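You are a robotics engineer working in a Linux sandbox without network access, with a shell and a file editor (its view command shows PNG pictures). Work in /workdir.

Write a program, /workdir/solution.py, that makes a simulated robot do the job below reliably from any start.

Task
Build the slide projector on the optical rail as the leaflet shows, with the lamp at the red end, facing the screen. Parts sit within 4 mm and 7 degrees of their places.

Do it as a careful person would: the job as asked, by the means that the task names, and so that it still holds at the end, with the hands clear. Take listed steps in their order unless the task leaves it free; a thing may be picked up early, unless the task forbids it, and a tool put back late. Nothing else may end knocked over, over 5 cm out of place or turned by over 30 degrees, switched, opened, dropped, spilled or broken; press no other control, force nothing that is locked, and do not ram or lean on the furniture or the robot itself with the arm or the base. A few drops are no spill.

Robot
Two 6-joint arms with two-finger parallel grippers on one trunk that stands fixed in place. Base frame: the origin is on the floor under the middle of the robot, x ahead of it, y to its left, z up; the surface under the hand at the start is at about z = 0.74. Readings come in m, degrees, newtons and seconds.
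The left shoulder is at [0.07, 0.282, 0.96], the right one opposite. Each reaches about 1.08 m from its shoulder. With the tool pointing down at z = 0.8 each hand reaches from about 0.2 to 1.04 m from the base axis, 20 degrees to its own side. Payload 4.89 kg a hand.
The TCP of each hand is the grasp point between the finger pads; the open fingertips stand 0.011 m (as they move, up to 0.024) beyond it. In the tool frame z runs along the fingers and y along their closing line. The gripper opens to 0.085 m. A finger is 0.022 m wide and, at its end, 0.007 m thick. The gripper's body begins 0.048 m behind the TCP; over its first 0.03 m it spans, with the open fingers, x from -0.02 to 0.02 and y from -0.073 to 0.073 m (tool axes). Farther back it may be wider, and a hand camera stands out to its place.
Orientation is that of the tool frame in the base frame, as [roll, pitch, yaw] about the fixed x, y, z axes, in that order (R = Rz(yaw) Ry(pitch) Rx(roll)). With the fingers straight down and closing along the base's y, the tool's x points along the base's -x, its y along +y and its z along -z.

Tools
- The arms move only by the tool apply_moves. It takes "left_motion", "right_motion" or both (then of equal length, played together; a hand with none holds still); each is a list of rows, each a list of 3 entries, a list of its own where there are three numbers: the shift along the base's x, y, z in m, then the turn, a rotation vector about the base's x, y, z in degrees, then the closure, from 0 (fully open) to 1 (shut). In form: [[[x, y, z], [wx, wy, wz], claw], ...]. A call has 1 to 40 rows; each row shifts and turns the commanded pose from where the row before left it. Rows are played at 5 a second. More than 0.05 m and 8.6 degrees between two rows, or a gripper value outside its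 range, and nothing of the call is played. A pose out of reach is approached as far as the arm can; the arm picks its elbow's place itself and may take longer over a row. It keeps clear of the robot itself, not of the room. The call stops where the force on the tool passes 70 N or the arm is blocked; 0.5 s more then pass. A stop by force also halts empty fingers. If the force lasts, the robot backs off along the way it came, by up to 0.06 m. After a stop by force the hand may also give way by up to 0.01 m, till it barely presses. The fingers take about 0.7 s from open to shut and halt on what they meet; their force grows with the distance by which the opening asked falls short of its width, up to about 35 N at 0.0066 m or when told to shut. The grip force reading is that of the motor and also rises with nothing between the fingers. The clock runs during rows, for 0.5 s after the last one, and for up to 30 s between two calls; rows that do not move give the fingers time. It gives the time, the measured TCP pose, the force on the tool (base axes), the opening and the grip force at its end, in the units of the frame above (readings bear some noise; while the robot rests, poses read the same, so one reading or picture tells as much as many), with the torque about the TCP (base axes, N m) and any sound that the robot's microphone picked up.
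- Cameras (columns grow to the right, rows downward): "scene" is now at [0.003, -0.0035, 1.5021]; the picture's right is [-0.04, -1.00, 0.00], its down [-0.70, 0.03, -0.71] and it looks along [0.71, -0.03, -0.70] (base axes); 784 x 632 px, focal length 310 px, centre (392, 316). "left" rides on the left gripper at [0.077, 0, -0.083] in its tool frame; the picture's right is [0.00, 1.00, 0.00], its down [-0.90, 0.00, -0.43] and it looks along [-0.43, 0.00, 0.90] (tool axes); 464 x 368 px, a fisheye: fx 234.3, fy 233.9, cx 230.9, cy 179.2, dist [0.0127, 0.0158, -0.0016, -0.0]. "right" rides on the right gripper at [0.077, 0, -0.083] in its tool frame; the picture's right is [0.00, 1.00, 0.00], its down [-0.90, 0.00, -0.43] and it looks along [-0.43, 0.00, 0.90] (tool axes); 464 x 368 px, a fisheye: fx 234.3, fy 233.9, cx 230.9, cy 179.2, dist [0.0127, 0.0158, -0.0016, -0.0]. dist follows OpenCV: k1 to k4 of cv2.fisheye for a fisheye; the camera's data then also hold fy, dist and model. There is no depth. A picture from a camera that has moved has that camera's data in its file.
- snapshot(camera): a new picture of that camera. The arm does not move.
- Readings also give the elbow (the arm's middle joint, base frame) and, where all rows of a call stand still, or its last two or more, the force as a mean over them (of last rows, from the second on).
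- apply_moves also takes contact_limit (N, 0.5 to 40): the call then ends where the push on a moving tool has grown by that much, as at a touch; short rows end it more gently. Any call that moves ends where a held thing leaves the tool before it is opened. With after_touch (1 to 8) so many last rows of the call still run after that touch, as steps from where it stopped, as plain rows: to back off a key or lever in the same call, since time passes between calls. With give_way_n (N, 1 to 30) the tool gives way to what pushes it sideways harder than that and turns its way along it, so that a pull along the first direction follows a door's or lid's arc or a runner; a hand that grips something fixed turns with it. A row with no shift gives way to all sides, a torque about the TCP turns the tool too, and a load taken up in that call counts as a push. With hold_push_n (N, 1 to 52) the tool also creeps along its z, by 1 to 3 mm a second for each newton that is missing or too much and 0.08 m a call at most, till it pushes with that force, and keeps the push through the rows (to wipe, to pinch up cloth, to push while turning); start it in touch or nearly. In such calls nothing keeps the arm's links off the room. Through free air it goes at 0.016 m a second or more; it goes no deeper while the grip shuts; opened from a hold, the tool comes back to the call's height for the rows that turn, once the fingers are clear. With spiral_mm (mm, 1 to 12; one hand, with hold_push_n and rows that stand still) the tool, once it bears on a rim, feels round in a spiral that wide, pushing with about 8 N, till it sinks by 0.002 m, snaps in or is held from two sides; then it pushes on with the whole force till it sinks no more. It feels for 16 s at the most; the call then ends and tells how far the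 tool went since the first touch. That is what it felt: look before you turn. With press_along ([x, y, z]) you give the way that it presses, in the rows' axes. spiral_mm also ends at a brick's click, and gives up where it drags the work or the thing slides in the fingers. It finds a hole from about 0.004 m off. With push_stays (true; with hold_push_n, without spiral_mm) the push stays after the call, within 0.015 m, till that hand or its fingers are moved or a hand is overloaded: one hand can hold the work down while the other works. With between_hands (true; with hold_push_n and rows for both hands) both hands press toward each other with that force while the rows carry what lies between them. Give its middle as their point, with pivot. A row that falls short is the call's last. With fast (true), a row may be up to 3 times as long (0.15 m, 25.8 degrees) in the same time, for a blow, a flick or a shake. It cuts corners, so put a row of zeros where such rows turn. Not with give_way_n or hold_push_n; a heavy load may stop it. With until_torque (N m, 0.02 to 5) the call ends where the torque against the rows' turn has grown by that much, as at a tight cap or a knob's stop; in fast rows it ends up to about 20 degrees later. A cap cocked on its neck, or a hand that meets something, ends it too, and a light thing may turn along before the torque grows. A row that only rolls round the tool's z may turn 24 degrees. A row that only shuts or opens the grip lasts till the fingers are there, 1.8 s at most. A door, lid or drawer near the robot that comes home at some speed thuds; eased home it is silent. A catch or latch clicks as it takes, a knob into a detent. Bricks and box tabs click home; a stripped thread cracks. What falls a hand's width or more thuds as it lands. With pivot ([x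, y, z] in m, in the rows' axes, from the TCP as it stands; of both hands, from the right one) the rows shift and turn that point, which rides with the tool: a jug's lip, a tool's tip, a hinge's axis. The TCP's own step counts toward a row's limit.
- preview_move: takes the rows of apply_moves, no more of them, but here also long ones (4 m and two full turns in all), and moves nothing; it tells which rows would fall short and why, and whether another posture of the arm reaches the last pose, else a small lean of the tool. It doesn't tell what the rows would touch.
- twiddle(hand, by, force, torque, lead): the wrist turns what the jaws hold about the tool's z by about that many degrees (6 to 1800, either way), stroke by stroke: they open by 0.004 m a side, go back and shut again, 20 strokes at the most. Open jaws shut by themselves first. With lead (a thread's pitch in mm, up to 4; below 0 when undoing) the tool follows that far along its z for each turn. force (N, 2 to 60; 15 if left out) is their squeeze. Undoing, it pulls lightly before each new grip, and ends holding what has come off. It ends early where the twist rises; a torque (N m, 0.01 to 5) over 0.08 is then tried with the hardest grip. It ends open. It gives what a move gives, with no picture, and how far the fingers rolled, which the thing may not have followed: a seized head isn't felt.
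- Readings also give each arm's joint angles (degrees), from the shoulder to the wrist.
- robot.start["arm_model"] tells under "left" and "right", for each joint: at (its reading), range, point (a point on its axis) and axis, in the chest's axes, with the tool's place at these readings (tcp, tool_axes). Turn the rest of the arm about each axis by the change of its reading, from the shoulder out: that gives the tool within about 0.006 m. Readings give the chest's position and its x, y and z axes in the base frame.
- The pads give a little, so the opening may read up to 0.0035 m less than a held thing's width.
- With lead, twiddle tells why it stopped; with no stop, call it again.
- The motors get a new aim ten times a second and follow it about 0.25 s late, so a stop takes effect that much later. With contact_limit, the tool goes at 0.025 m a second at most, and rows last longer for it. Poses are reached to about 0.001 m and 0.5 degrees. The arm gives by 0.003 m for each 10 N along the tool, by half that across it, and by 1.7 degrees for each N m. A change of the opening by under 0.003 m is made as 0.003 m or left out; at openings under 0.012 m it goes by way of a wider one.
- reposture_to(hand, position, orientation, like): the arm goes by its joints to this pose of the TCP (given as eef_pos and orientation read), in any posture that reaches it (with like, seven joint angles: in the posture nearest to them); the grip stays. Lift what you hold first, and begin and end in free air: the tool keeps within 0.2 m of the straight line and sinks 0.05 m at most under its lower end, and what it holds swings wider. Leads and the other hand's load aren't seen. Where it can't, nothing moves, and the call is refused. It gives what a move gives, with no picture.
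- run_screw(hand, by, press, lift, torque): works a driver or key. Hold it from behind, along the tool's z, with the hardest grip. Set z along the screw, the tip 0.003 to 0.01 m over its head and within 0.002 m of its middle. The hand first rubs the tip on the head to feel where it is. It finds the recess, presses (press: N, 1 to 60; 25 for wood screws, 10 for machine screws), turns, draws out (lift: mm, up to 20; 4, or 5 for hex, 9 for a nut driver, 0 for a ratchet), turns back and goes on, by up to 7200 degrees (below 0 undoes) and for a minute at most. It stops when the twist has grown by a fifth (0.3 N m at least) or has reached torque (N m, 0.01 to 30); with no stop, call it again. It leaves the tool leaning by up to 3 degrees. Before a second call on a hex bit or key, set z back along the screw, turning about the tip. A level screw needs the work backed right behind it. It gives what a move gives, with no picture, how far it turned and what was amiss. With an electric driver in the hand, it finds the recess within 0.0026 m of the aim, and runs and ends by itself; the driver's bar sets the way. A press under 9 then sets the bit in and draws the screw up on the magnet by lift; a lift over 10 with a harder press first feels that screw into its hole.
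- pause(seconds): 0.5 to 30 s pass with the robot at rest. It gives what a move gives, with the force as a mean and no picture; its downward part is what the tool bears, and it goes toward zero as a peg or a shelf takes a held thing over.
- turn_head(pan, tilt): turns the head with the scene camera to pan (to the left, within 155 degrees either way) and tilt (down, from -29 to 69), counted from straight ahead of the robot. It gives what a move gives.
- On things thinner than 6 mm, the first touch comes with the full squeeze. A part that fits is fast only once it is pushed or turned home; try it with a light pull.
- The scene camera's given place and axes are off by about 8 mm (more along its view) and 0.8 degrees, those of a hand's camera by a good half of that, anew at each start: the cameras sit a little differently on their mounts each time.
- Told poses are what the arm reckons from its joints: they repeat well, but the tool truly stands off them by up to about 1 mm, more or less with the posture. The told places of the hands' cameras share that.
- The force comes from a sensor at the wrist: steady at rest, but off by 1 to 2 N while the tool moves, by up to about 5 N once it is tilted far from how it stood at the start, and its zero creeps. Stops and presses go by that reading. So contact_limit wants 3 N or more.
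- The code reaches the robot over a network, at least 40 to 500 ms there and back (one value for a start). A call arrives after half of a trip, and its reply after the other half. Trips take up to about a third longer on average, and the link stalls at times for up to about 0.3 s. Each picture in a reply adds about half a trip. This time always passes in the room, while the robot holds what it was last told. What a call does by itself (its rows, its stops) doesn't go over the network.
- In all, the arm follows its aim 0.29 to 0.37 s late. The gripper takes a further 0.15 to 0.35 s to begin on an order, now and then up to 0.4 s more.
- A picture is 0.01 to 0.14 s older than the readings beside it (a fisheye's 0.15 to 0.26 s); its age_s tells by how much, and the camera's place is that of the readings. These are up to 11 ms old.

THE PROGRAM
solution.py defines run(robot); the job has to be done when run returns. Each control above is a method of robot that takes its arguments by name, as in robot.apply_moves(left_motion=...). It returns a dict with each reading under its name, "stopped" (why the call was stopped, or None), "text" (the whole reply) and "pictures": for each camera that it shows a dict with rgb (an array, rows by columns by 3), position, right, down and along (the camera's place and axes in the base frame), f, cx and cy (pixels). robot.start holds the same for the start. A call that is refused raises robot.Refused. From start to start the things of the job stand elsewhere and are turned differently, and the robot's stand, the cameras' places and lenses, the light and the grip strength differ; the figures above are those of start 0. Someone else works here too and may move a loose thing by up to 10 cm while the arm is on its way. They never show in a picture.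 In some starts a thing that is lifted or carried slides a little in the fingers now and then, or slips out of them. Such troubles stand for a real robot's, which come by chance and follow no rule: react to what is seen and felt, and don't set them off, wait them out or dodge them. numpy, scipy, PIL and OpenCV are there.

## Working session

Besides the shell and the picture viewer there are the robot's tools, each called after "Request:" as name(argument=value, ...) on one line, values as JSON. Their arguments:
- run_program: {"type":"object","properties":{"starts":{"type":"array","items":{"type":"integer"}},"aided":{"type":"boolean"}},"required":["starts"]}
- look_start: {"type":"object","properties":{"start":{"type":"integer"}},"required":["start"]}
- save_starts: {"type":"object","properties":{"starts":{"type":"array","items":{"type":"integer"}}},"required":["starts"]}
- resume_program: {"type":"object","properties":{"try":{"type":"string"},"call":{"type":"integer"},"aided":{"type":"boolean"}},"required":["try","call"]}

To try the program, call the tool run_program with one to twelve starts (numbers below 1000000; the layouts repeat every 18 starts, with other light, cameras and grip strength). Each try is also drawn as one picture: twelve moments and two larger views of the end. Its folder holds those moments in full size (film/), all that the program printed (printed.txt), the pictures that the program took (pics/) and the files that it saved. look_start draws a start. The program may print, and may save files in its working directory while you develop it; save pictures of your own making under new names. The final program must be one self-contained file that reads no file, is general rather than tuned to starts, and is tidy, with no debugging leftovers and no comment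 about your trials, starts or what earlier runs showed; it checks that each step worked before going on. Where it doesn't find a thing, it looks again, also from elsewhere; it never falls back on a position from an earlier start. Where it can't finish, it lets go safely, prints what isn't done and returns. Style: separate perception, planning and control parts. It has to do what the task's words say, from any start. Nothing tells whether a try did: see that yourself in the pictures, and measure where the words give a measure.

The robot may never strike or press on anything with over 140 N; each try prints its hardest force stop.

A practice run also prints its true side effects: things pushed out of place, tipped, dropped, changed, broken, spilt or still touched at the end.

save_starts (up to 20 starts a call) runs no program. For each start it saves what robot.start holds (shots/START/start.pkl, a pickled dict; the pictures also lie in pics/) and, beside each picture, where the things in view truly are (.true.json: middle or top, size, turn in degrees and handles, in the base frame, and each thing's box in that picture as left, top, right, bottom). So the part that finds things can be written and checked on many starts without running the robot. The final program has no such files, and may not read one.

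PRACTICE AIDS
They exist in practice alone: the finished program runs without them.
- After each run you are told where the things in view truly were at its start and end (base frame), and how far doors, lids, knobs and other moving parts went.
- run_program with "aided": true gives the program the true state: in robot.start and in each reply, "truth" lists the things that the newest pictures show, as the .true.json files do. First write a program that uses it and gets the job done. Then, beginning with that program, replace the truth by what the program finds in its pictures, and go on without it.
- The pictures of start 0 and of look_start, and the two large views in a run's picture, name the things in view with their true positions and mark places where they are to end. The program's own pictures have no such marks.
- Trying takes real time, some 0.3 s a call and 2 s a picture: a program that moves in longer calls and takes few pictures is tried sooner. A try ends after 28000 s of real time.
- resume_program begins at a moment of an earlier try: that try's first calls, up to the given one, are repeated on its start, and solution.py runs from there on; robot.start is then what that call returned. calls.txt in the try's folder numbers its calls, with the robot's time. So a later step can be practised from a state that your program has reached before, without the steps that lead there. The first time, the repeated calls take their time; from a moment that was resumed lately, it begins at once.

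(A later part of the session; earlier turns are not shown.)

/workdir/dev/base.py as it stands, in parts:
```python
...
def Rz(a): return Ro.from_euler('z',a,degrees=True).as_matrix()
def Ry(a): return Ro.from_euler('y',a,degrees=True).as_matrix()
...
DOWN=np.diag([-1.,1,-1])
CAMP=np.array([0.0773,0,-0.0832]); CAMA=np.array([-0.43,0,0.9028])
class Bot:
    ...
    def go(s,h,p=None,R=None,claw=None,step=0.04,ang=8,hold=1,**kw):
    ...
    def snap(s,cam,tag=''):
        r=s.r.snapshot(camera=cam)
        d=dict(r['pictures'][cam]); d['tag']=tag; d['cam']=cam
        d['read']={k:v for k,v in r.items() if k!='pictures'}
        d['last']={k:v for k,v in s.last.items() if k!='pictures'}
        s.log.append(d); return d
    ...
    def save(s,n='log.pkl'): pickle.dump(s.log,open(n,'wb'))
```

```bash
cd /workdir; ls runs/003_start2 runs/003_start2/pics | head -80; head -c 5500 runs/003_start2/printed.txt; cat > dev/mont.py <<'E'
import sys,pickle,cv2,numpy as np
def mont(ims,out,cols=3,sc=1.4,labels=None):
    ims=[cv2.resize(np.ascontiguousarray(i[...,::-1]),None,fx=sc,fy=sc,interpolation=cv2.INTER_CUBIC) for i in ims]
    h,w=ims[0].shape[:2]
    ims=[cv2.resize(i,(w,h)) if i.shape[:2]!=(h,w) else i for i in ims]
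    for k,i in enumerate(ims): cv2.putText(i,str(labels[k] if labels else k),(8,24),0,0.7,(0,255,255),2)
    while len(ims)%cols: ims.append(np.zeros_like(ims[0]))
    cv2.imwrite(out,np.vstack([np.hstack(ims[i:i+cols]) for i in range(0,len(ims),cols)]))
if __name__=='__main__':
    L=pickle.load(open(sys.argv[1],'rb')); idx=eval(sys.argv[2])
    mont([L[i]['rgb'] for i in idx],'v/m.png',int(sys.argv[3]),float(sys.argv[4]),[f"{i} {L[i].get('tag','')}" for i in idx])
E
```

```text
runs/003_start2:
calls.txt
film
film.png
log.pkl
pics
printed.txt
solution.py

runs/003_start2/pics:
000_left.json
000_left.png
000_right.json
000_right.png
000_scene.json
000_scene.png
002_scene.json
002_scene.png
006_left.json
006_left.png
008_left.json
008_left.png
010_left.json
010_left.png
012_left.json
012_left.png
015_left.json
015_left.png
017_left.json
017_left.png
019_left.json
019_left.png
021_left.json
021_left.png
024_left.json
024_left.png
026_left.json
026_left.png
030_left.json
030_left.png
032_left.json
032_left.png
034_left.json
034_left.png
038_left.json
038_left.png
041_left.json
041_left.png
043_left.json
043_left.png
046_left.json
046_left.png
048_left.json
048_left.png
052_left.json
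052_left.png
055_left.json
055_left.png
057_left.json
057_left.png
060_left.json
060_left.png
062_left.json
062_left.png
066_right.json
066_right.png
069_right.json
069_right.png
071_right.json
071_right.png
074_right.json
074_right.png
076_right.json
076_right.png
079_right.json
079_right.png
[{'name': 'optical rail', 'centre': [0.92, 0.112, 0.766], 'size': [0.32, 0.07, 0.052], 'yaw': 169.0, 'tilt': 0, 'foot_top_z': [0.74, 0.792]}, {'name': 'projector lamp', 'centre': [0.934, 0.323, 0.796], 'size': [0.052, 0.06, 0.102], 'yaw': -88.0, 'tilt': 0, 'foot_top_z': [0.745, 0.847]}, {'name': 'slot holder', 'centre': [0.804, 0.319, 0.793], 'size': [0.012, 0.06, 0.096], 'yaw': -88.0, 'tilt': 0, 'foot_top_z': [0.745, 0.841]}, {'name': 'slot holder', 'centre': [0.93, 0.425, 0.793], 'size': [0.012, 0.06, 0.096], 'yaw': -88.0, 'tilt': 0, 'foot_top_z': [0.745, 0.841]}, {'name': 'projection screen', 'centre': [0.8, 0.419, 0.807], 'size': [0.012, 0.08, 0.124], 'yaw': -88.0, 'tilt': 0, 'foot_top_z': [0.745, 0.869]}, {'name': 'colour filter', 'centre': [0.839, -0.244, 0.776], 'size': [0.004, 0.05, 0.062], 'yaw': -91.0, 'tilt': 0, 'foot_top_z': [0.745, 0.807]}, {'name': 'arrow slide', 'centre': [0.838, -0.309, 0.776], 'size': [0.004, 0.05, 0.062], 'yaw': -91.0, 'tilt': 0, 'foot_top_z': [0.745, 0.807]}, {'name': 'mounted lens', 'centre': [0.84, -0.179, 0.776], 'size': [0.004, 0.05, 0.062], 'yaw': -91.0, 'tilt': 0, 'foot_top_z': [0.745, 0.807]}, {'name': 'optics mount tray', 'centre': [0.879, -0.245, 0.751], 'size': [0.26, 0.31, 0.023], 'yaw': -91.0, 'tilt': 0, 'foot_top_z': [0.74, 0.763]}, {'name': 'optics post tray', 'centre': [0.872, 0.372, 0.753], 'size': [0.26, 0.31, 0.027], 'yaw': -88.0, 'tilt': 0, 'foot_top_z': [0.74, 0.767]}]
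['Refused', 'start']
time: 2.4
left_eef_pos: [0.5785, 0.4033, 1.0707]
left_orientation: [180.0, 0.1, -180.0]
left_force: [0.5, 0.0, -0.1]
left_ft_torque: [0.0, 0.09, 0.01]
left_opening: 0.0851
left_gripper_force: 0.1
left_joint angles: [-13.1, 2.1, 0.0, 98.5, 100.7, 90.0, -13.1]
left_elbow: [0.077, 0.4169, 1.3849]
right_eef_pos: [0.5494, -0.4002, 1.0504]
right_orientation: [179.9, 0.1, 180.0]
right_force: [0.4, 0.5, 0.2]
right_ft_torque: [-0.08, 0.08, 0.0]
right_opening: 0.0851
right_gripper_force: 0.0
right_joint angles: [-13.6, -1.4, 0.0, 105.0, 103.7, 89.9, -13.6]
right_elbow: [0.052, -0.411, 1.3851]
right joints allow a turn about the tool's z of: [180.0, -160.0]
chest position: [0.0, -0.0001, 0.9599]
chest axes: [[1.0, -0.0001, 0.0], [0.0001, 1.0, 0.0], [0.0, 0.0, 1.0]]
head pan, tilt: [3.8, 45.4]
dict_keys(['stopped', 'text', 'time', 'left_eef_pos', 'left_orientation', 'left_force', 'left_ft_torque', 'left_opening', 'left_gripper_force', 'left_joint angles', 'left_elbow', 'right_eef_pos', 'right_orientation', 'right_force', 'right_ft_torque', 'right_opening', 'right_gripper_force', 'right_joint angles', 'right_elbow', "right joints allow a turn about the tool's z of", 'chest position', 'chest axes', 'head pan, tilt', 'truth', 'pictures']) dict_keys([])
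{'stopped': None, 'text': 'taken', 'taken': '', 'truth': [{'name': 'optical rail', 'centre': [0.92, 0.112, 0.766], 'size': [0.32, 0.07, 0.052], 'yaw': 169.0, 'tilt': 0, 'foot_top_z': [0.74, 0.792]}, {'name': 'projector lamp', 'centre': [0.934, 0.323, 0.796], 'size': [0.052, 0.06, 0.102], 'yaw': -88.0, 'tilt': 0, 'foot_top_z': [0.745, 0.847]}, {'name': 'slot holder', 'centre': [0.804, 0.319, 0.793], 'size': [0.012, 0.06, 0.096], 'yaw': -88.0, 'tilt': 0, 'foot_top_z': [0.745, 0.841]}, {'name': 'slot holder', 'centre': [0.93, 0.425, 0.793], 'size': [0.012, 0.06, 0.096], 'yaw': -88.0, 'tilt': 0, 'foot_top_z': [0.745, 0.841]}, {'name': 'projection screen', 'centre': [0.8, 0.419, 0.807], 'size': [0.012, 0.08, 0.124], 'yaw': -88.0, 'tilt': 0, 'foot_top_z': [0.745, 0.869]}, {'name': 'colour filter', 'centre': [0.839, -0.244, 0.776], 'size': [0.004, 0.05, 0.062], 'yaw': -91.0, 'tilt': 0, 'foot_top_z': [0.745, 0.807]}, {'name': 'arrow slide', 'centre': [0.838, -0.309, 0.776], 'size': [0.004, 0.05, 0.062], 'yaw': -91.0, 'tilt': 0, 'foot_top_z': [0.745, 0.807]}, {'name': 'mounted lens', 'centre': [0.84, -0.179, 0.776], 'size': [0.004, 0.05, 0.062], 'yaw': -91.0, 'tilt': 0, 'foot_top_z': [0.745, 0.807]}, {'name': 'empty can', 'centre': [0.545, -0.61, 0.957], 'size': [0.066, 0.064, 0.115], 'yaw': 180.0, 'tilt': 0, 'foot_top_z': [0.9, 1.015]}, {'name': 'empty can', 'centre': [0.46, -0.61, 0.957], 'size': [0.066, 0.064, 0.115], 'yaw': 180.0, 'tilt': 0, 'foot_top_z': [0.9, 1.015]}, {'name': 'optics post tray', 'centre': [0.872, 0.372, 0.753], 'size': [0.26, 0.31, 0.027], 'yaw': -88.0, 'tilt': 0, 'foot_top_z': [0.74, 0.767]}]}
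off [-0.0297  0.0028  0.0032] time: 8.8
left_eef_pos: [1.0092, 0.0828, 1.012]
left_orientation: [-179.8, 32.3, -179.7]
left_force: [-1.1, 0.6, -0.5]
left_ft_torque: [-0.05, -0.16, -0.12]
left_opening: 0.0851
left_gripper_force: 0.1
left_joint angles: [13.6, 74.9, 0.0, 1.3, 107.8, 97.2, 11.8]
left_elbow: [0.457, 0.316, 1.0711]
left hand out of reach, approached as far as the arm can: row 9 (row 9: joint 3 at its end (1 is at the shoulder); short by 0.03 m and 3.0 degrees)
right_eef_pos: [0.5498, -0.3997, 1.0502]
right_orientation: [179.9, 0.1, 180.0]
right_force: [0.2, -0.1, -0.1]
right_ft_torque: [0.01, 0.04, 0.0]
right_op
off [-0.1758 -0.1308  0.0116] time: 10.3
left_eef_pos: [1.0146, 0.0892, 1.0109]
left_orientation: [-179.8, 33.0, -179.8]
left_force: [-1.0, 1.0, -1.2]
left_ft_torque: [-0.07, -0.21, -0.15]
left_opening: 0.0851
left_gripper_force: 0.0
left_joint angles: [13.2, 75.2, 0.0, 1.2, 108.7, 97.1, 11.3]
left_elbow: [0.459, 0.319, 1.0681]
left hand out of reach, approached as far as the arm can: row 1 (row 1: joint 3 at its end (1 is at the shoulder); short by 0.029 m and 1.0 degrees)
right_eef_pos: [0.5499, -0
```

View /workdir/runs/003_start2/film.png

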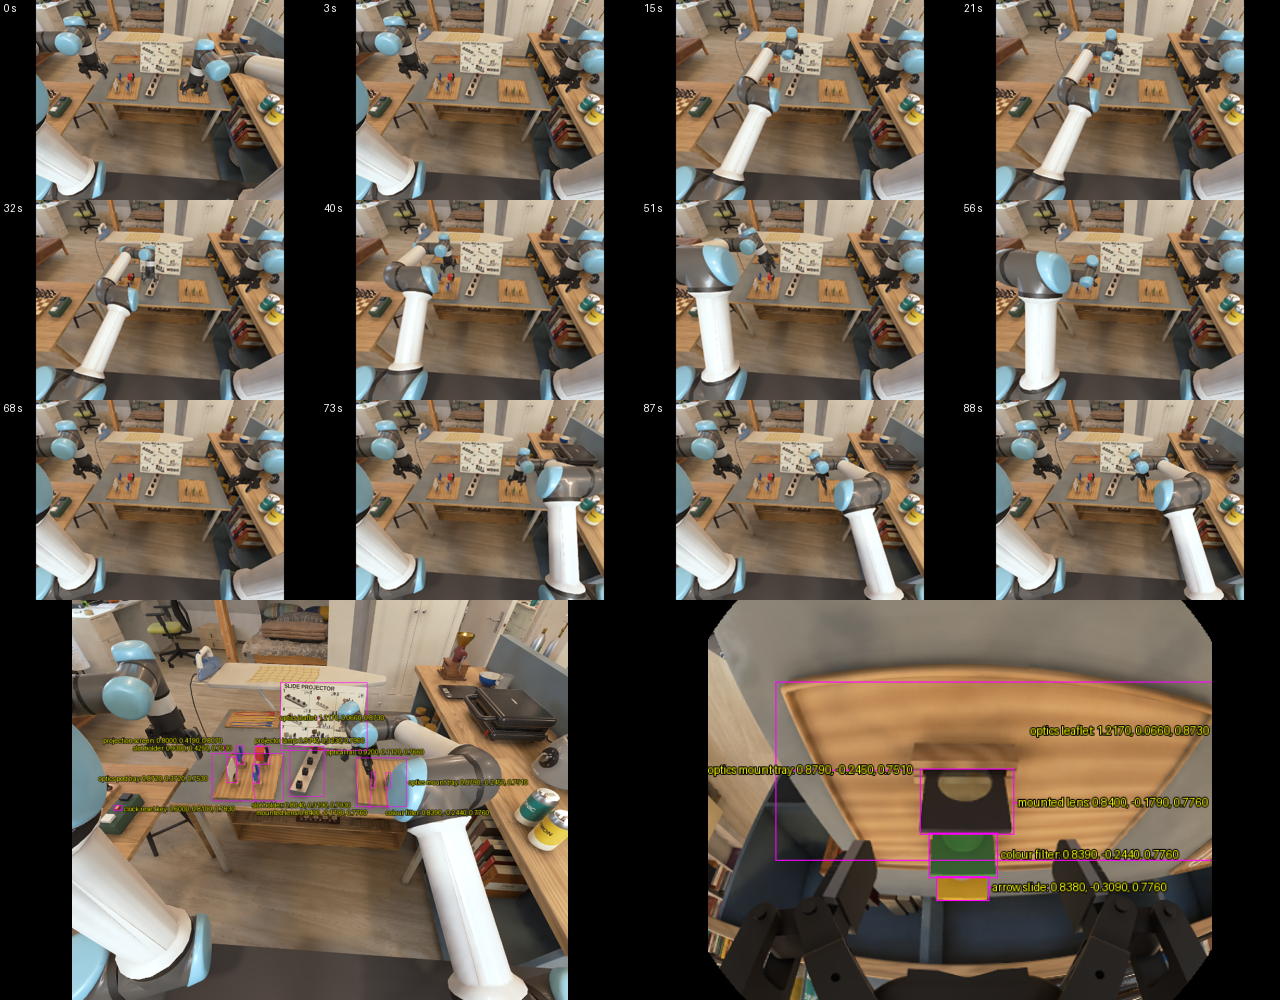

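```bash
cd /workdir; sed -i "s/mont(\[L\[i\]\['rgb'\] for/mont([L[i]['rgb'][::-1,::-1] if L[i]['cam']!='scene' else L[i]['rgb'] for/" dev/mont.py; python3 dev/mont.py runs/003_start2/log.pkl "[2,7,8,9]" 2 2.0; cp v/m.png v/m1.png;  python3 dev/mont.py runs/003_start2/log.pkl "range(11,20)" 3 1.4; cp v/m.png v/m2.png; python3 dev/mont.py runs/003_start2/log.pkl "[20,21,22,23,24,25,26,27,29]" 3 1.4
```

```text
(no output)
```

View /workdir/v/m1.png

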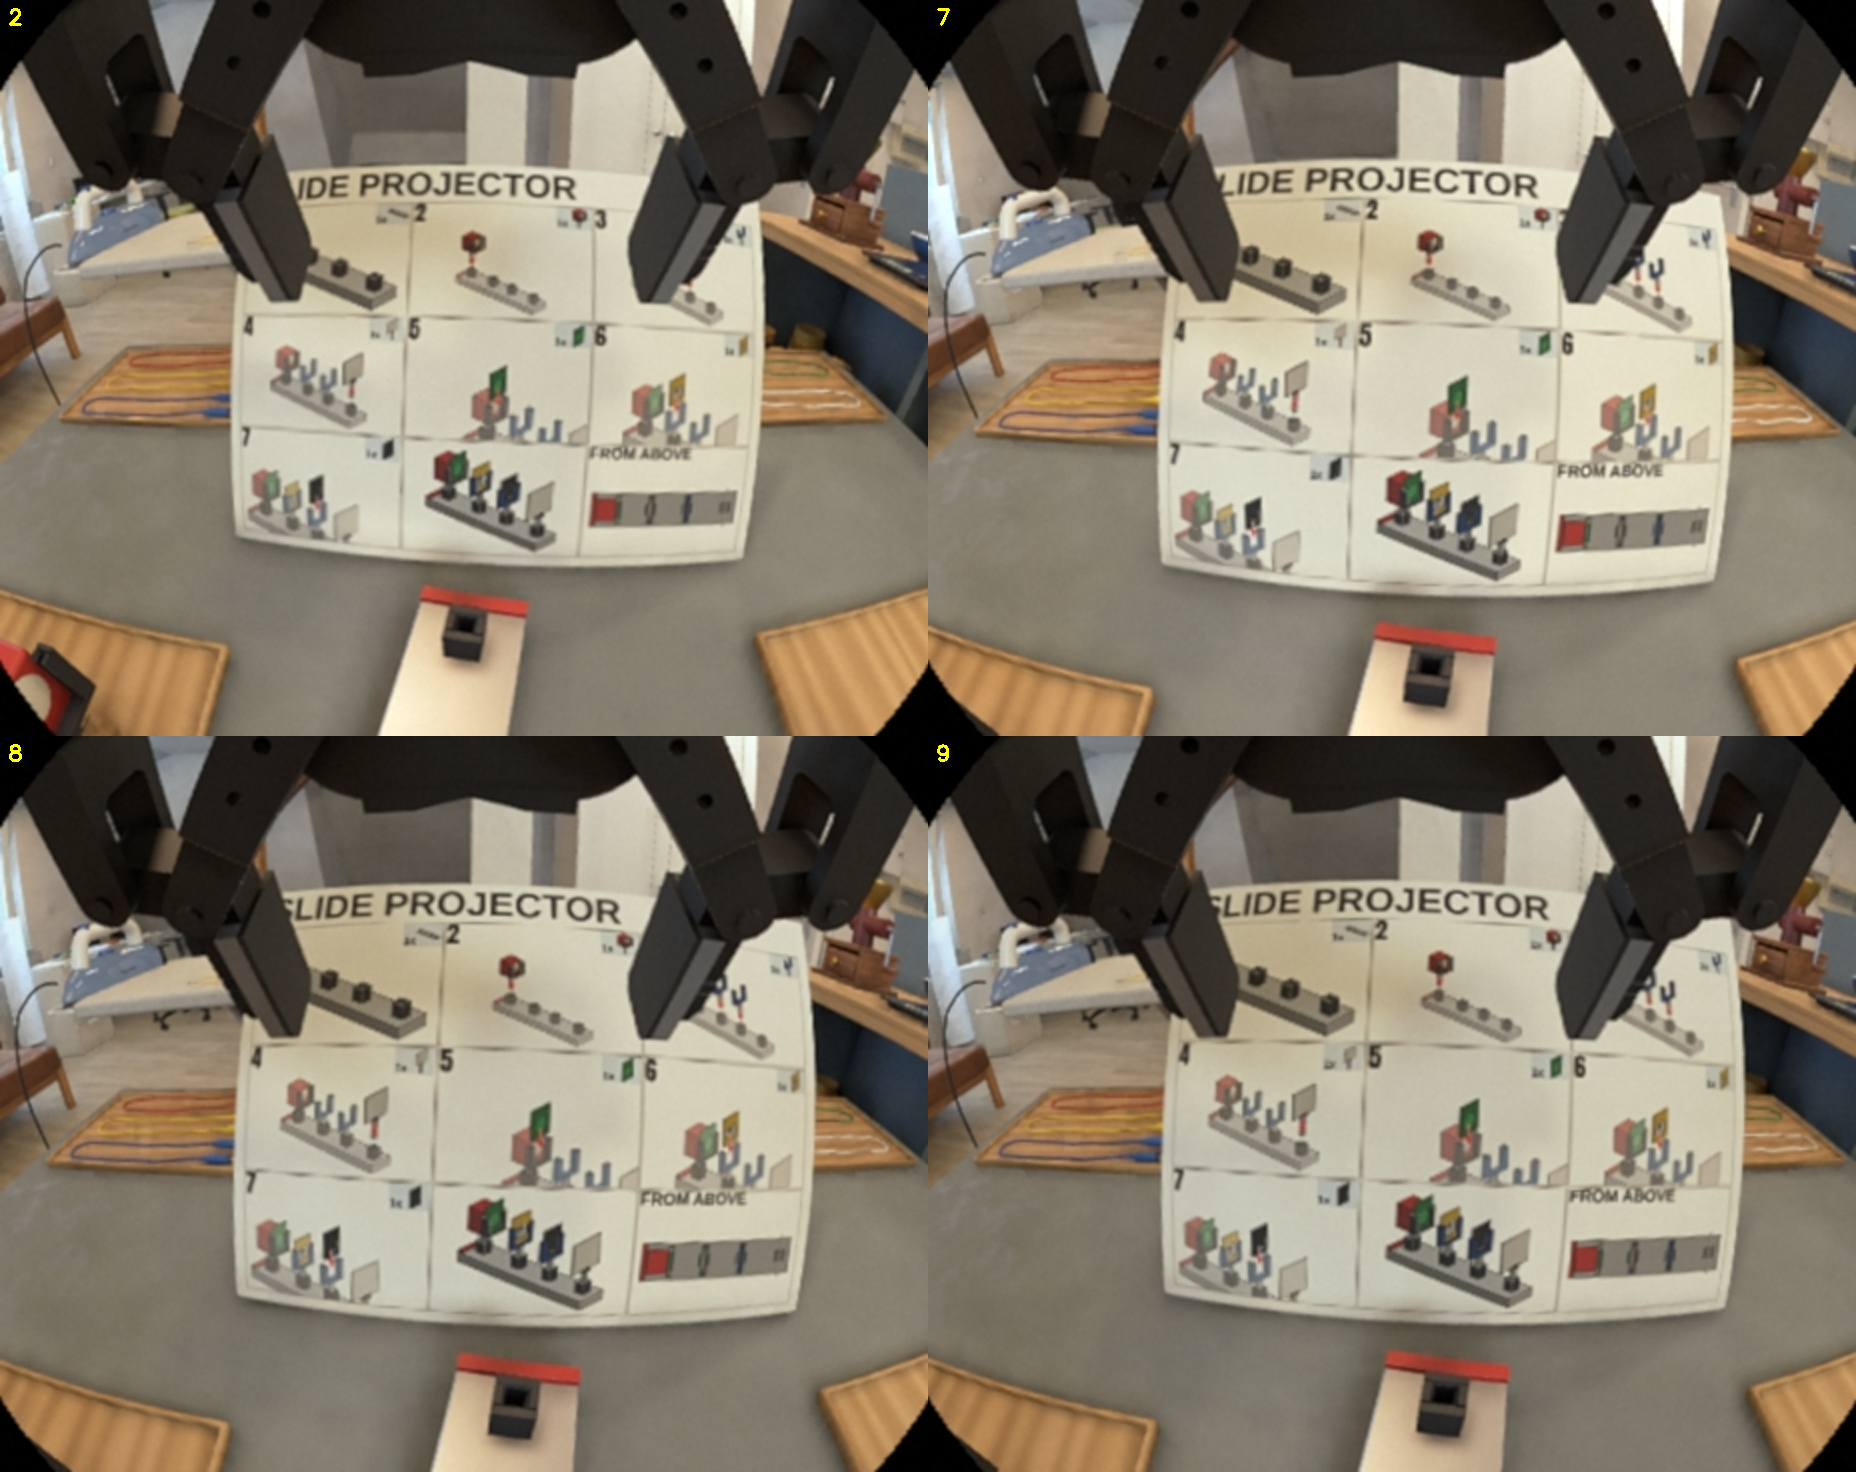

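View /workdir/v/m2.png

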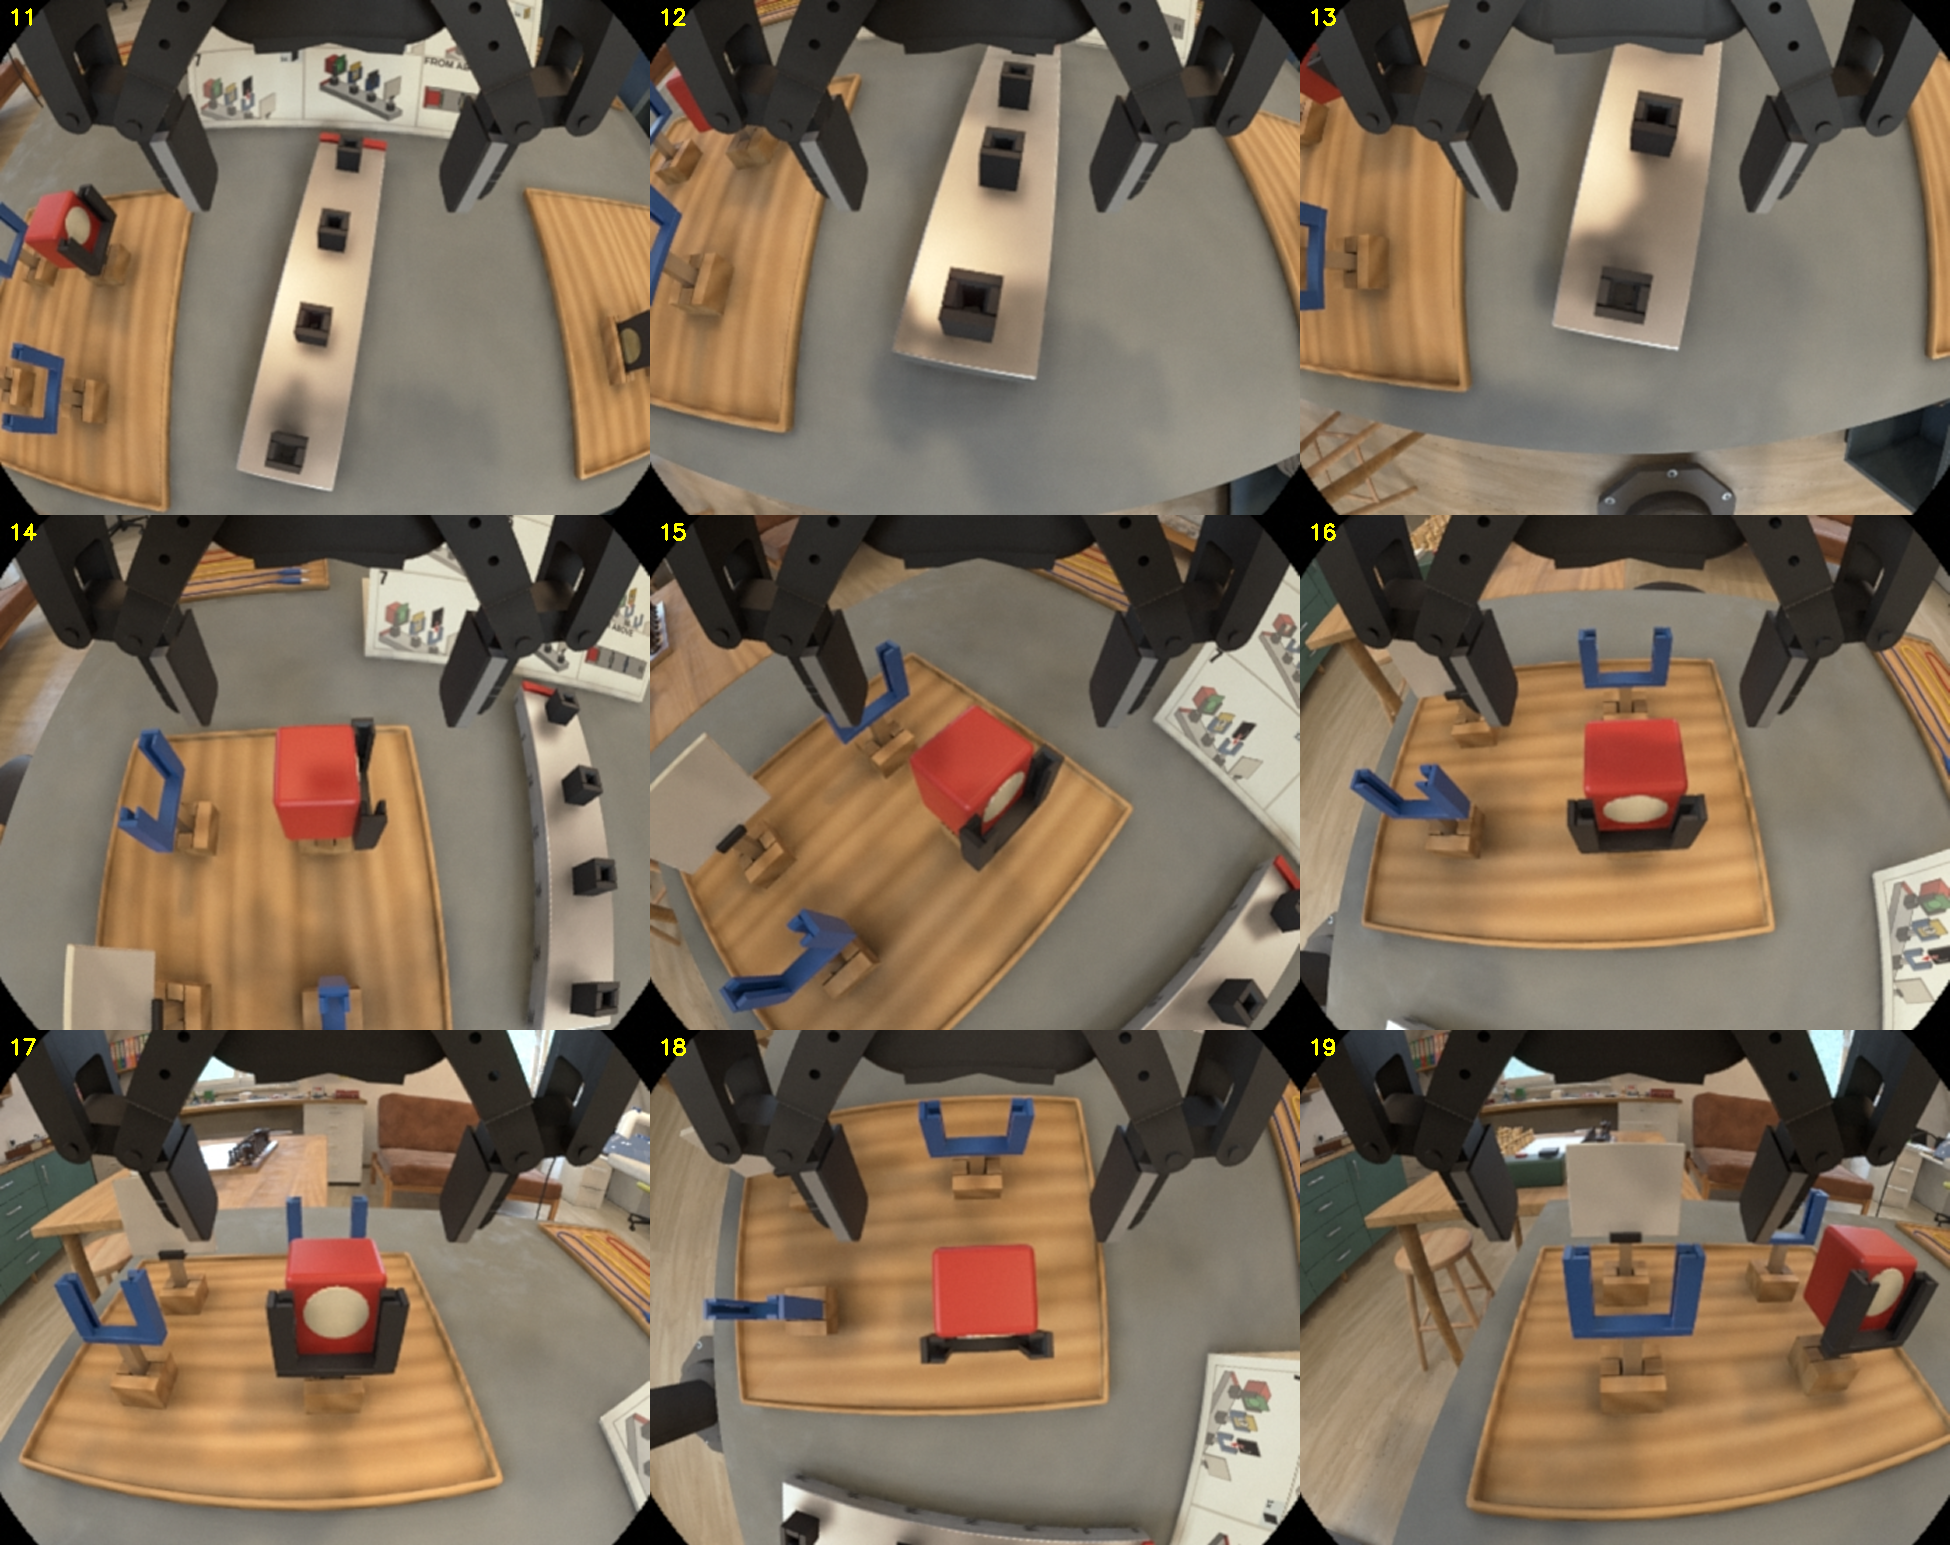

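View /workdir/v/m.png

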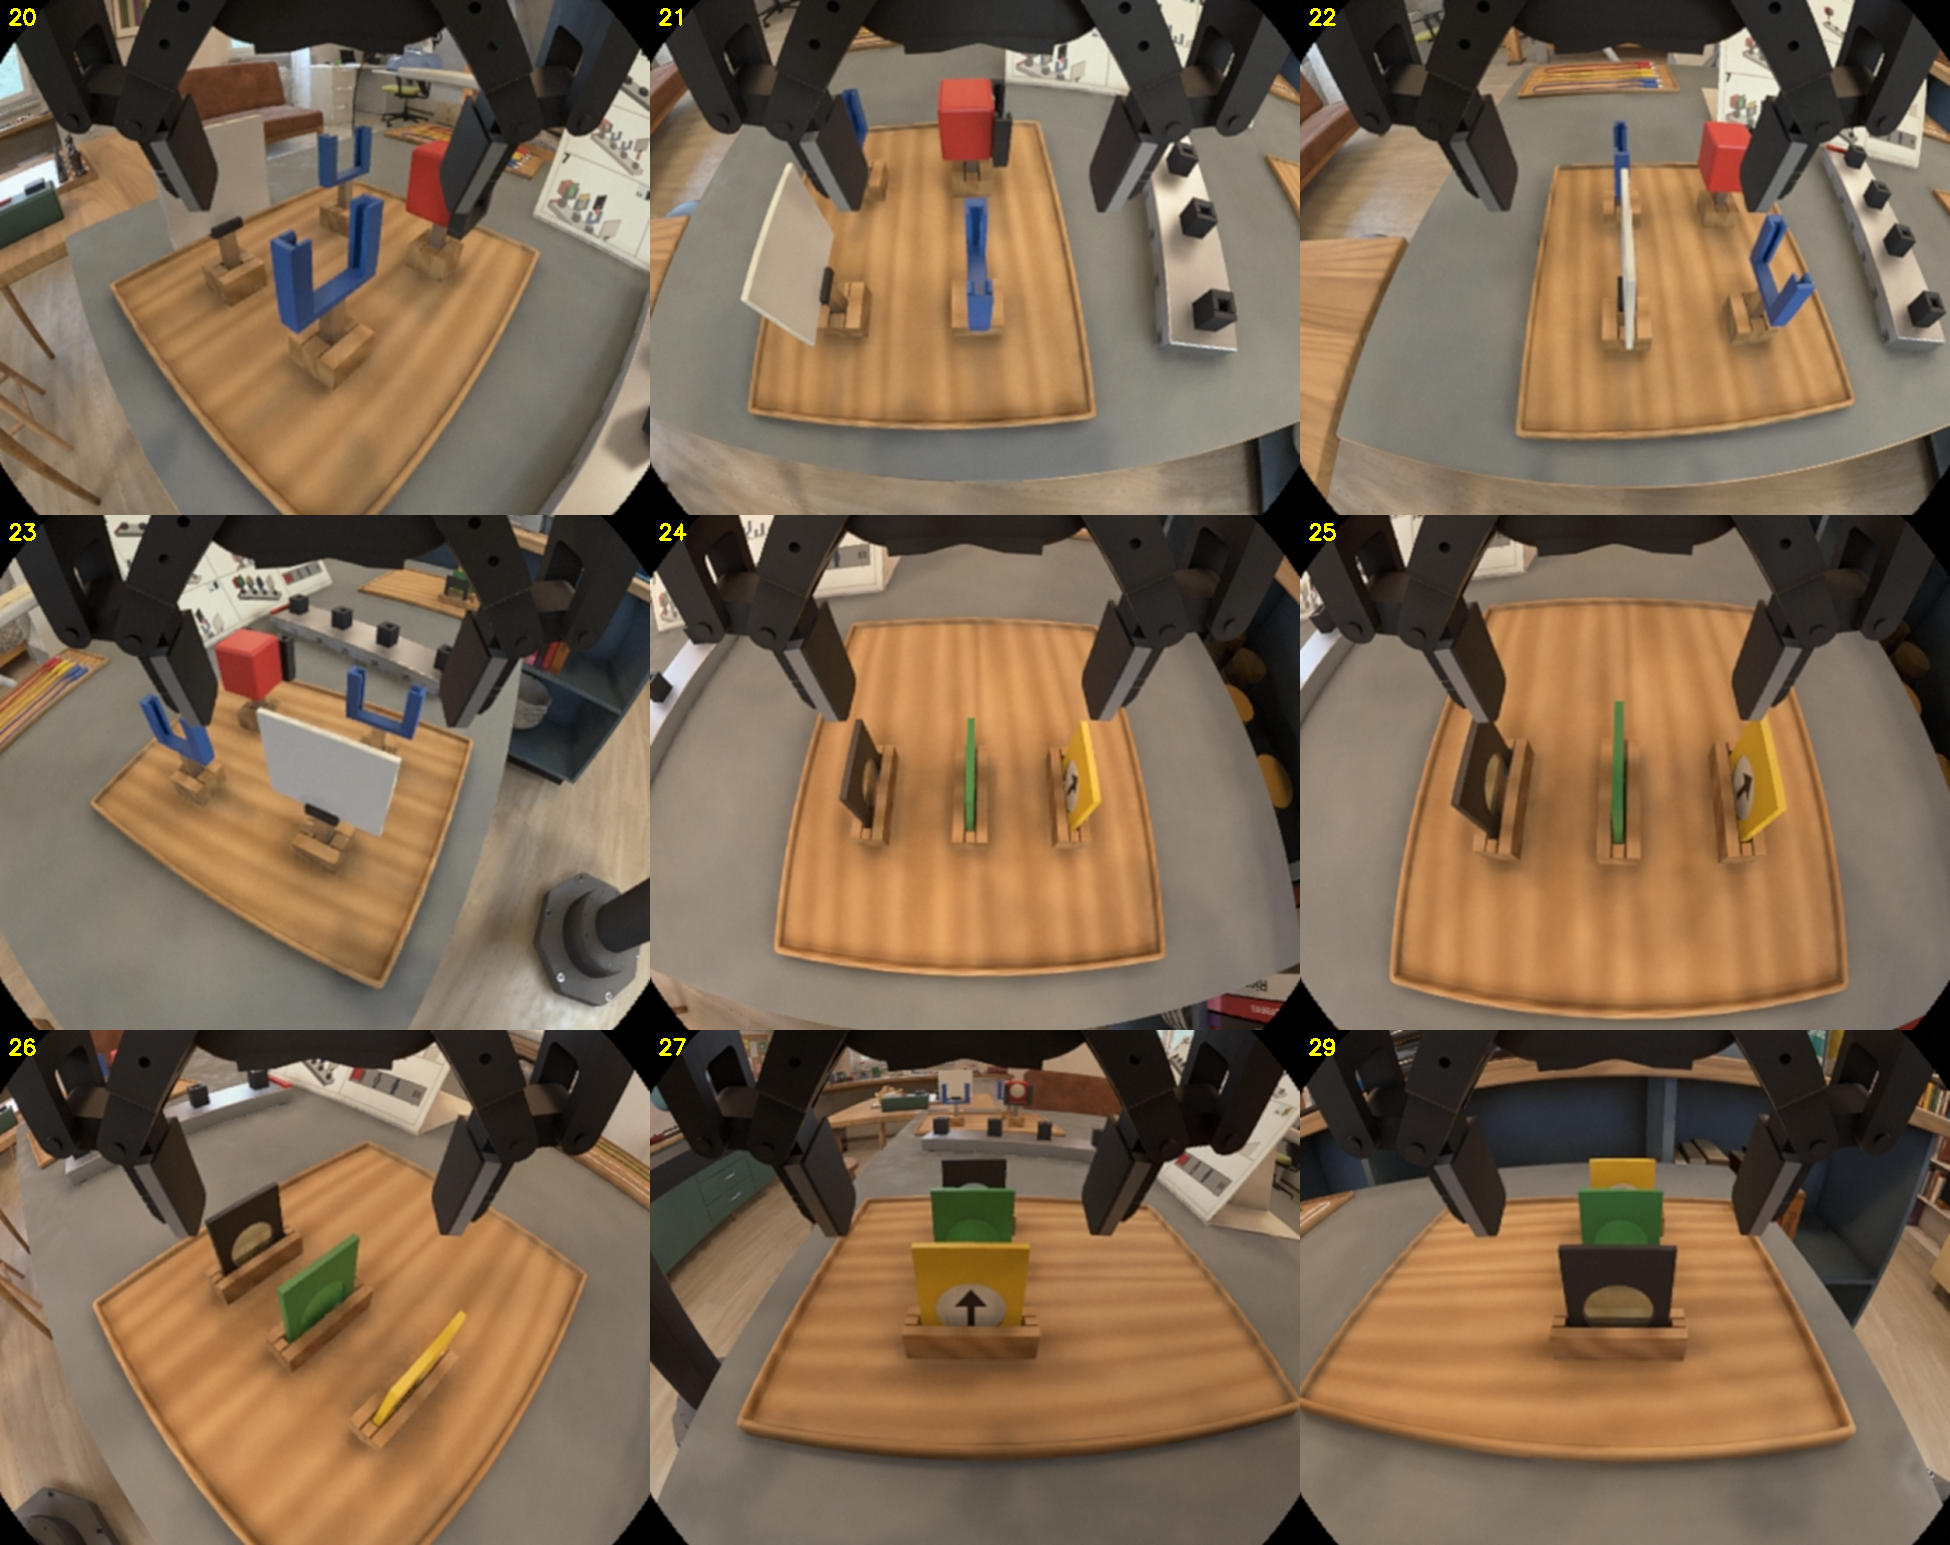

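```bash
cd /workdir; cat > dev/kin0.py <<'E'
M=np.diag([1.,-1,1]); B0=np.array([0.06,0.42,0.96])
def ik(h,p,R):
    if h=='right': p=M@p; R=M@R@M
    z=R[:,2]; W=p-0.242*z-B0; r=np.hypot(*W[:2])
    psi=np.arctan2(W[1],W[0])+np.arcsin(0.134/r)
    u=np.array([np.cos(psi),np.sin(psi),0]); n=np.array([-u[1],u[0],0])
    a=np.cross(z,n); a/=np.linalg.norm(a)
    q6=np.arccos(-z@n); phi=np.arctan2(-a[2],a@u)
    ru=W@u-0.1*np.cos(phi); rz=W[2]+0.1*np.sin(phi); d=np.hypot(ru,rz)
    q4=np.arccos(np.clip((d*d-.425**2-.392**2)/(2*.425*.392),-1,1))
    q2=np.arctan2(ru,rz)-np.arctan2(.392*np.sin(q4),.425+.392*np.cos(q4))
    q7=np.arctan2(R[:,0]@np.cross(z,a),-R[:,0]@a)
    return np.degrees([-psi,q2,q4,q2+q4-phi,q6,q7]),0.817-d
E
cat dev/base.py dev/kin0.py > /tmp/k.py; cat >> /tmp/k.py <<'E'
import json
L=pickle.load(open('runs/003_start2/log.pkl','rb'))
for i in (17,18,23,27,29):
    d=L[i]['last'];h=L[i]['cam']
    print(ik(h,np.array(d[h+'_eef_pos']),Ro.from_euler('xyz',d[h+'_orientation'],degrees=True).as_matrix()),d[h+'_joint angles'])
def rng(h,p,yaw,ax):
    ok=[]
    for a in range(-80,81,5):
        R=Rz(yaw+(0 if ax=='e' else 90))@Ry(-a)@DOWN
        good=True
        for dz in (0,0.05):
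            q,m=ik(h,np.array(p)+[0,0,dz],R)
            good&= m>0.008 and 20<q[4]<160
        if good: ok.append(a)
    return f'{ax}[{ok[0]},{ok[-1]}]' if ok else ax+'-'
for s in range(18):
    T={x['name']:x for x in json.load(open(f'shots/{s}/pics/000_scene.true.json'))['things']}
    r=T['optical rail'];c=np.array(r['centre']);d=Rz(r['yaw'])[:,0]
    out=[]
    for nm,x,z,hs in (('lamp',-.13,.855,'l'),('scr',.13,.88,'lr'),('filt',-.105,.895,'rl'),('lens',.03,.895,'r')):
        p=c+d*x;p[2]=z
        out.append(nm+' '+' '.join(h+':'+rng({'l':'left','r':'right'}[h],p,r['yaw'],'e')+rng({'l':'left','r':'right'}[h],p,r['yaw'],'f') for h in hs))
    print(s,r['yaw'],' | '.join(out))
E
python3 /tmp/k.py
```

```text
(array([  6.5441,  70.0749,  19.7387,  86.6873, 117.4377,  97.3337]), np.float64(0.012070733093712316)) [6.6, 70.0, 0.0, 19.9, 86.8, 117.5, 97.3]
(array([-10.6977,  61.1042,  36.452 ,  93.4825,  68.2582,  78.3782]), np.float64(0.040920065239143155)) [-10.7, 61.2, 0.0, 36.3, 93.4, 68.3, 78.4]
(array([-16.5413,  33.5836,  81.8224, 118.3866,  77.6491, -76.3187]), np.float64(0.1991939859615821)) [-16.5, 33.6, 0.0, 81.9, 118.4, 77.7, -76.3]
(array([ -10.6307,   48.1609,   68.7602,  112.112 ,   65.4375, -101.656 ]), np.float64(0.14246438065684175)) [-10.6, 48.2, 0.0, 68.8, 112.1, 65.4, -101.6]
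(array([ 15.8423,  60.5475,  44.0537,  97.3466, 113.9893, 107.3856]), np.float64(0.0595333088213037)) [15.8, 60.5, 0.0, 44.1, 97.3, 113.9, 107.4]
0 -8.0 lamp l:e[-25,80]f[-70,60] | scr l:e[35,80]f- r:e[35,80]f- | filt r:e[-15,80]f[-20,75] l:e[-15,80]f[-70,50] | lens r:e[15,80]f[15,70]
1 25.0 lamp l:e[-25,80]f[-80,15] | scr l:e[35,80]f[-80,-30] r:e[40,80]f- | filt r:e[-15,80]f[-70,80] l:e[-15,80]f[-80,10] | lens r:e[15,80]f-
2 169.0 lamp l:e[-80,-40]f- | scr l:e[-80,20]f[-75,75] r:e[-80,-10]f[-80,-10] | filt r:e-f- l:e[-80,-35]f- | lens r:e[-80,-35]f[-80,-35]
3 -53.0 lamp l:e[-10,80]f[-25,80] | scr l:e-f- r:e[50,65]f[15,80] | filt r:e[25,70]f[5,80] l:e[-5,80]f[-10,80] | lens r:e[35,70]f[10,80]
4 -159.0 lamp l:e[-80,-10]f[15,75] | scr l:e[-80,45]f[-45,80] r:e[-80,15]f[-70,50] | filt r:e[-80,-45]f- l:e[-80,-10]f[10,75] | lens r:e[-80,-10]f[-70,-30]
5 -170.0 lamp l:e[-80,-20]f[30,75] | scr l:e[-80,35]f[-30,80] r:e[-80,45]f[-70,80] | filt r:e[-80,-10]f[-70,-35] l:e[-80,-20]f[25,75] | lens r:e[-80,20]f[-70,60]
6 -14.0 lamp l:e[-35,80]f[-70,80] | scr l:e[20,80]f- r:e[15,80]f[15,75] | filt r:e[-35,80]f[-35,80] l:e[-30,80]f[-70,75] | lens r:e[-5,80]f[-10,75]
7 -46.0 lamp l:e[-10,80]f[-30,70] | scr l:e-f- r:e[50,65]f[25,80] | filt r:e[5,70]f[5,80] l:e[-5,80]f[-10,70] | lens r:e[25,75]f[10,80]
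8 -45.0 lamp l:e[-20,80]f[-60,70] | scr l:e[45,80]f- r:e[15,80]f[10,80] | filt r:e[-35,70]f[-10,80] l:e[-15,80]f[-45,70] | lens r:e[-5,75]f[0,80]
9 -132.0 lamp l:e[-75,0]f[0,80] | scr l:e[-70,65]f[-10,80] r:e[-80,30]f[-65,70] | filt r:e[-80,-25]f- l:e[-75,0]f[0,80] | lens r:e[-80,5]f[-20,70]
10 -23.0 lamp l:e[-30,80]f[-80,70] | scr l:e[30,80]f- r:e[55,60]f[40,75] | filt r:e[-5,80]f[0,80] l:e[-25,80]f[-80,70] | lens r:e[25,80]f[20,80]
11 -14.0 lamp l:e[-50,80]f[-75,80] | scr l:e[15,80]f- r:e[15,80]f[20,80] | filt r:e[-35,80]f[-30,80] l:e[-40,80]f[-75,80] | lens r:e[-5,80]f[-5,80]
12 141.0 lamp l:e[-80,-35]f- | scr l:e[-80,25]f[-75,50] r:e-f[-80,-15] | filt r:e-f[-80,-40] l:e[-80,-30]f- | lens r:e-f[-80,-25]
13 35.0 lamp l:e[-35,70]f[-80,5] | scr l:e[30,75]f[-80,-15] r:e[15,80]f- | filt r:e[-40,80]f[-70,80] l:e[-20,70]f[-80,5] | lens r:e[-5,80]f[-70,40]
14 -21.0 lamp l:e[-50,80]f[-80,75] | scr l:e[15,80]f- r:e[25,80]f[20,80] | filt r:e[-25,80]f[-15,80] l:e[-40,80]f[-80,70] | lens r:e[5,80]f[5,80]
15 -3.0 lamp l:e[-45,80]f[-70,80] | scr l:e[15,80]f[-70,-40] r:e[35,80]f[55,70] | filt r:e[-20,80]f[-20,75] l:e[-35,80]f[-70,75] | lens r:e[10,80]f[15,70]
16 164.0 lamp l:e[-80,-25]f- | scr l:e[-80,35]f[-80,75] r:e[-80,30]f[-80,25] | filt r:e[-80,-20]f[-80,-25] l:e[-80,-20]f- | lens r:e[-80,5]f[-80,5]
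17 -113.0 lamp l:e[-70,65]f[-15,80] | scr l:e[-65,75]f[-10,80] r:e[-80,30]f[-35,80] | filt r:e[-80,-25]f[50,65] l:e[-70,70]f[-15,80] | lens r:e[-80,5]f[-10,80]
```

```bash
cd /workdir; cat > dev/e2.py <<'E'
def run(robot):
    b=Bot(robot)
    T={}
    def see(h,cam_pos,yaw,pitch,tag,up=True):
        R=Rz(yaw)@Ry(-pitch)@DOWN
        p=np.array(cam_pos)-R@CAMP
        q,m=ik(h,p,R)
        if m<0.003: print('skip',tag,m); return
        if up:
            p0=b.cmd[h][0]
            b.go(h,[p0[0],p0[1],max(p0[2],0.91)],hold=0); b.go(h,[p[0],p[1],max(p[2],0.91)],R,hold=0)
        b.go(h,p,R,hold=3); d=b.snap(h,tag)
        for t in d['read']['truth']: T[t['name']]=t
    b.go('right',[0.55,-0.35,1.05])
    c=np.array([0.77,0.031,0]); d=Rz(-14)[:,0]; n=Rz(-14)[:,1]; Z=np.array([0,0,1.])
    see('left',c-d*0.1+Z*1.02,-14,0,'rail')
    see('left',c-n*0.1+Z*1.0,76,0,'rail')
    see('left',c+n*0.1+Z*1.0,-104,0,'rail')
    see('left',c+n*0.16+Z*0.88,-104,35,'rail')
    see('left',c-d*0.13+Z*0.885,-14,0,'sock')
    see('left',c-d*0.09+Z*0.86,-14,25,'sock')
    see('left',c+d*0.08+Z*0.86,-14,25,'sock')
    see('left',c-d*0.13+n*0.01+Z*0.85,-104,0,'sock')
    see('left',c+d*0.0+Z*1.0,0,30,'far')
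    L=T['optics leaflet']; print(L); lc=np.array(L['centre']); f=Rz(L['yaw']+90)
    see('left',lc+f@[-0.17,-0.05,0.0],-10,60,'leaf',False)
    see('left',lc+f@[-0.15,-0.0,-0.035],-10,60,'leaf',False)
    see('left',c+d*0.0+Z*1.0,0,30,'far',False)
    H=np.array([0.705,0.306,0]); La=np.array([0.834,0.296,0])
    see('left',H+[0,0,0.99],0,0,'top',False)
    see('left',H+[0,0,0.90],-93,0,'htop')
    see('left',La+[0,-0.02,0.90],-93,0,'ltop')
    see('left',La+[0,-0.07,0.95],87,0,'l')
    see('left',La+[0,-0.15,0.83],87,50,'lfront')
    see('left',H+[0,-0.14,0.83],87,50,'hfront')
    see('left',H+[-0.15,-0.0,0.84],-3,50,'hside')
    see('left',[0.71,0.56,0.85],-93,45,'scr')
    see('left',[0.60,0.46,0.95],-45,20,'scr')
    b.go('left',[0.6,0.3,1.05],DOWN)
    see('right',c+d*0.0+Z*1.0,0,30,'far',False)
    see('right',lc+f@[-0.13,-0.12,0.0],10,60,'leaf',False)
    see('right',lc+f@[-0.11,-0.13,-0.01],10,60,'leaf',False)
    see('right',c+d*0.0+Z*1.0,0,30,'far',False)
    b.go('right',[0.6,-0.05,0.95],DOWN)
    see('left',[0.6,0.2,1.08],-90,50,'g',False)
    for yaw,cl in((0,0),(90,0),(90,0.41),(90,1),(45,1),(-45,1),(-90,.41)):
        r=b.go('right',None,Rz(yaw)@DOWN,claw=cl,hold=6); print(r['right_opening']); b.snap('left','g')
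    b.save()
E
cat dev/base.py dev/kin0.py dev/e2.py > solution.py
```

```text
(no output)
```

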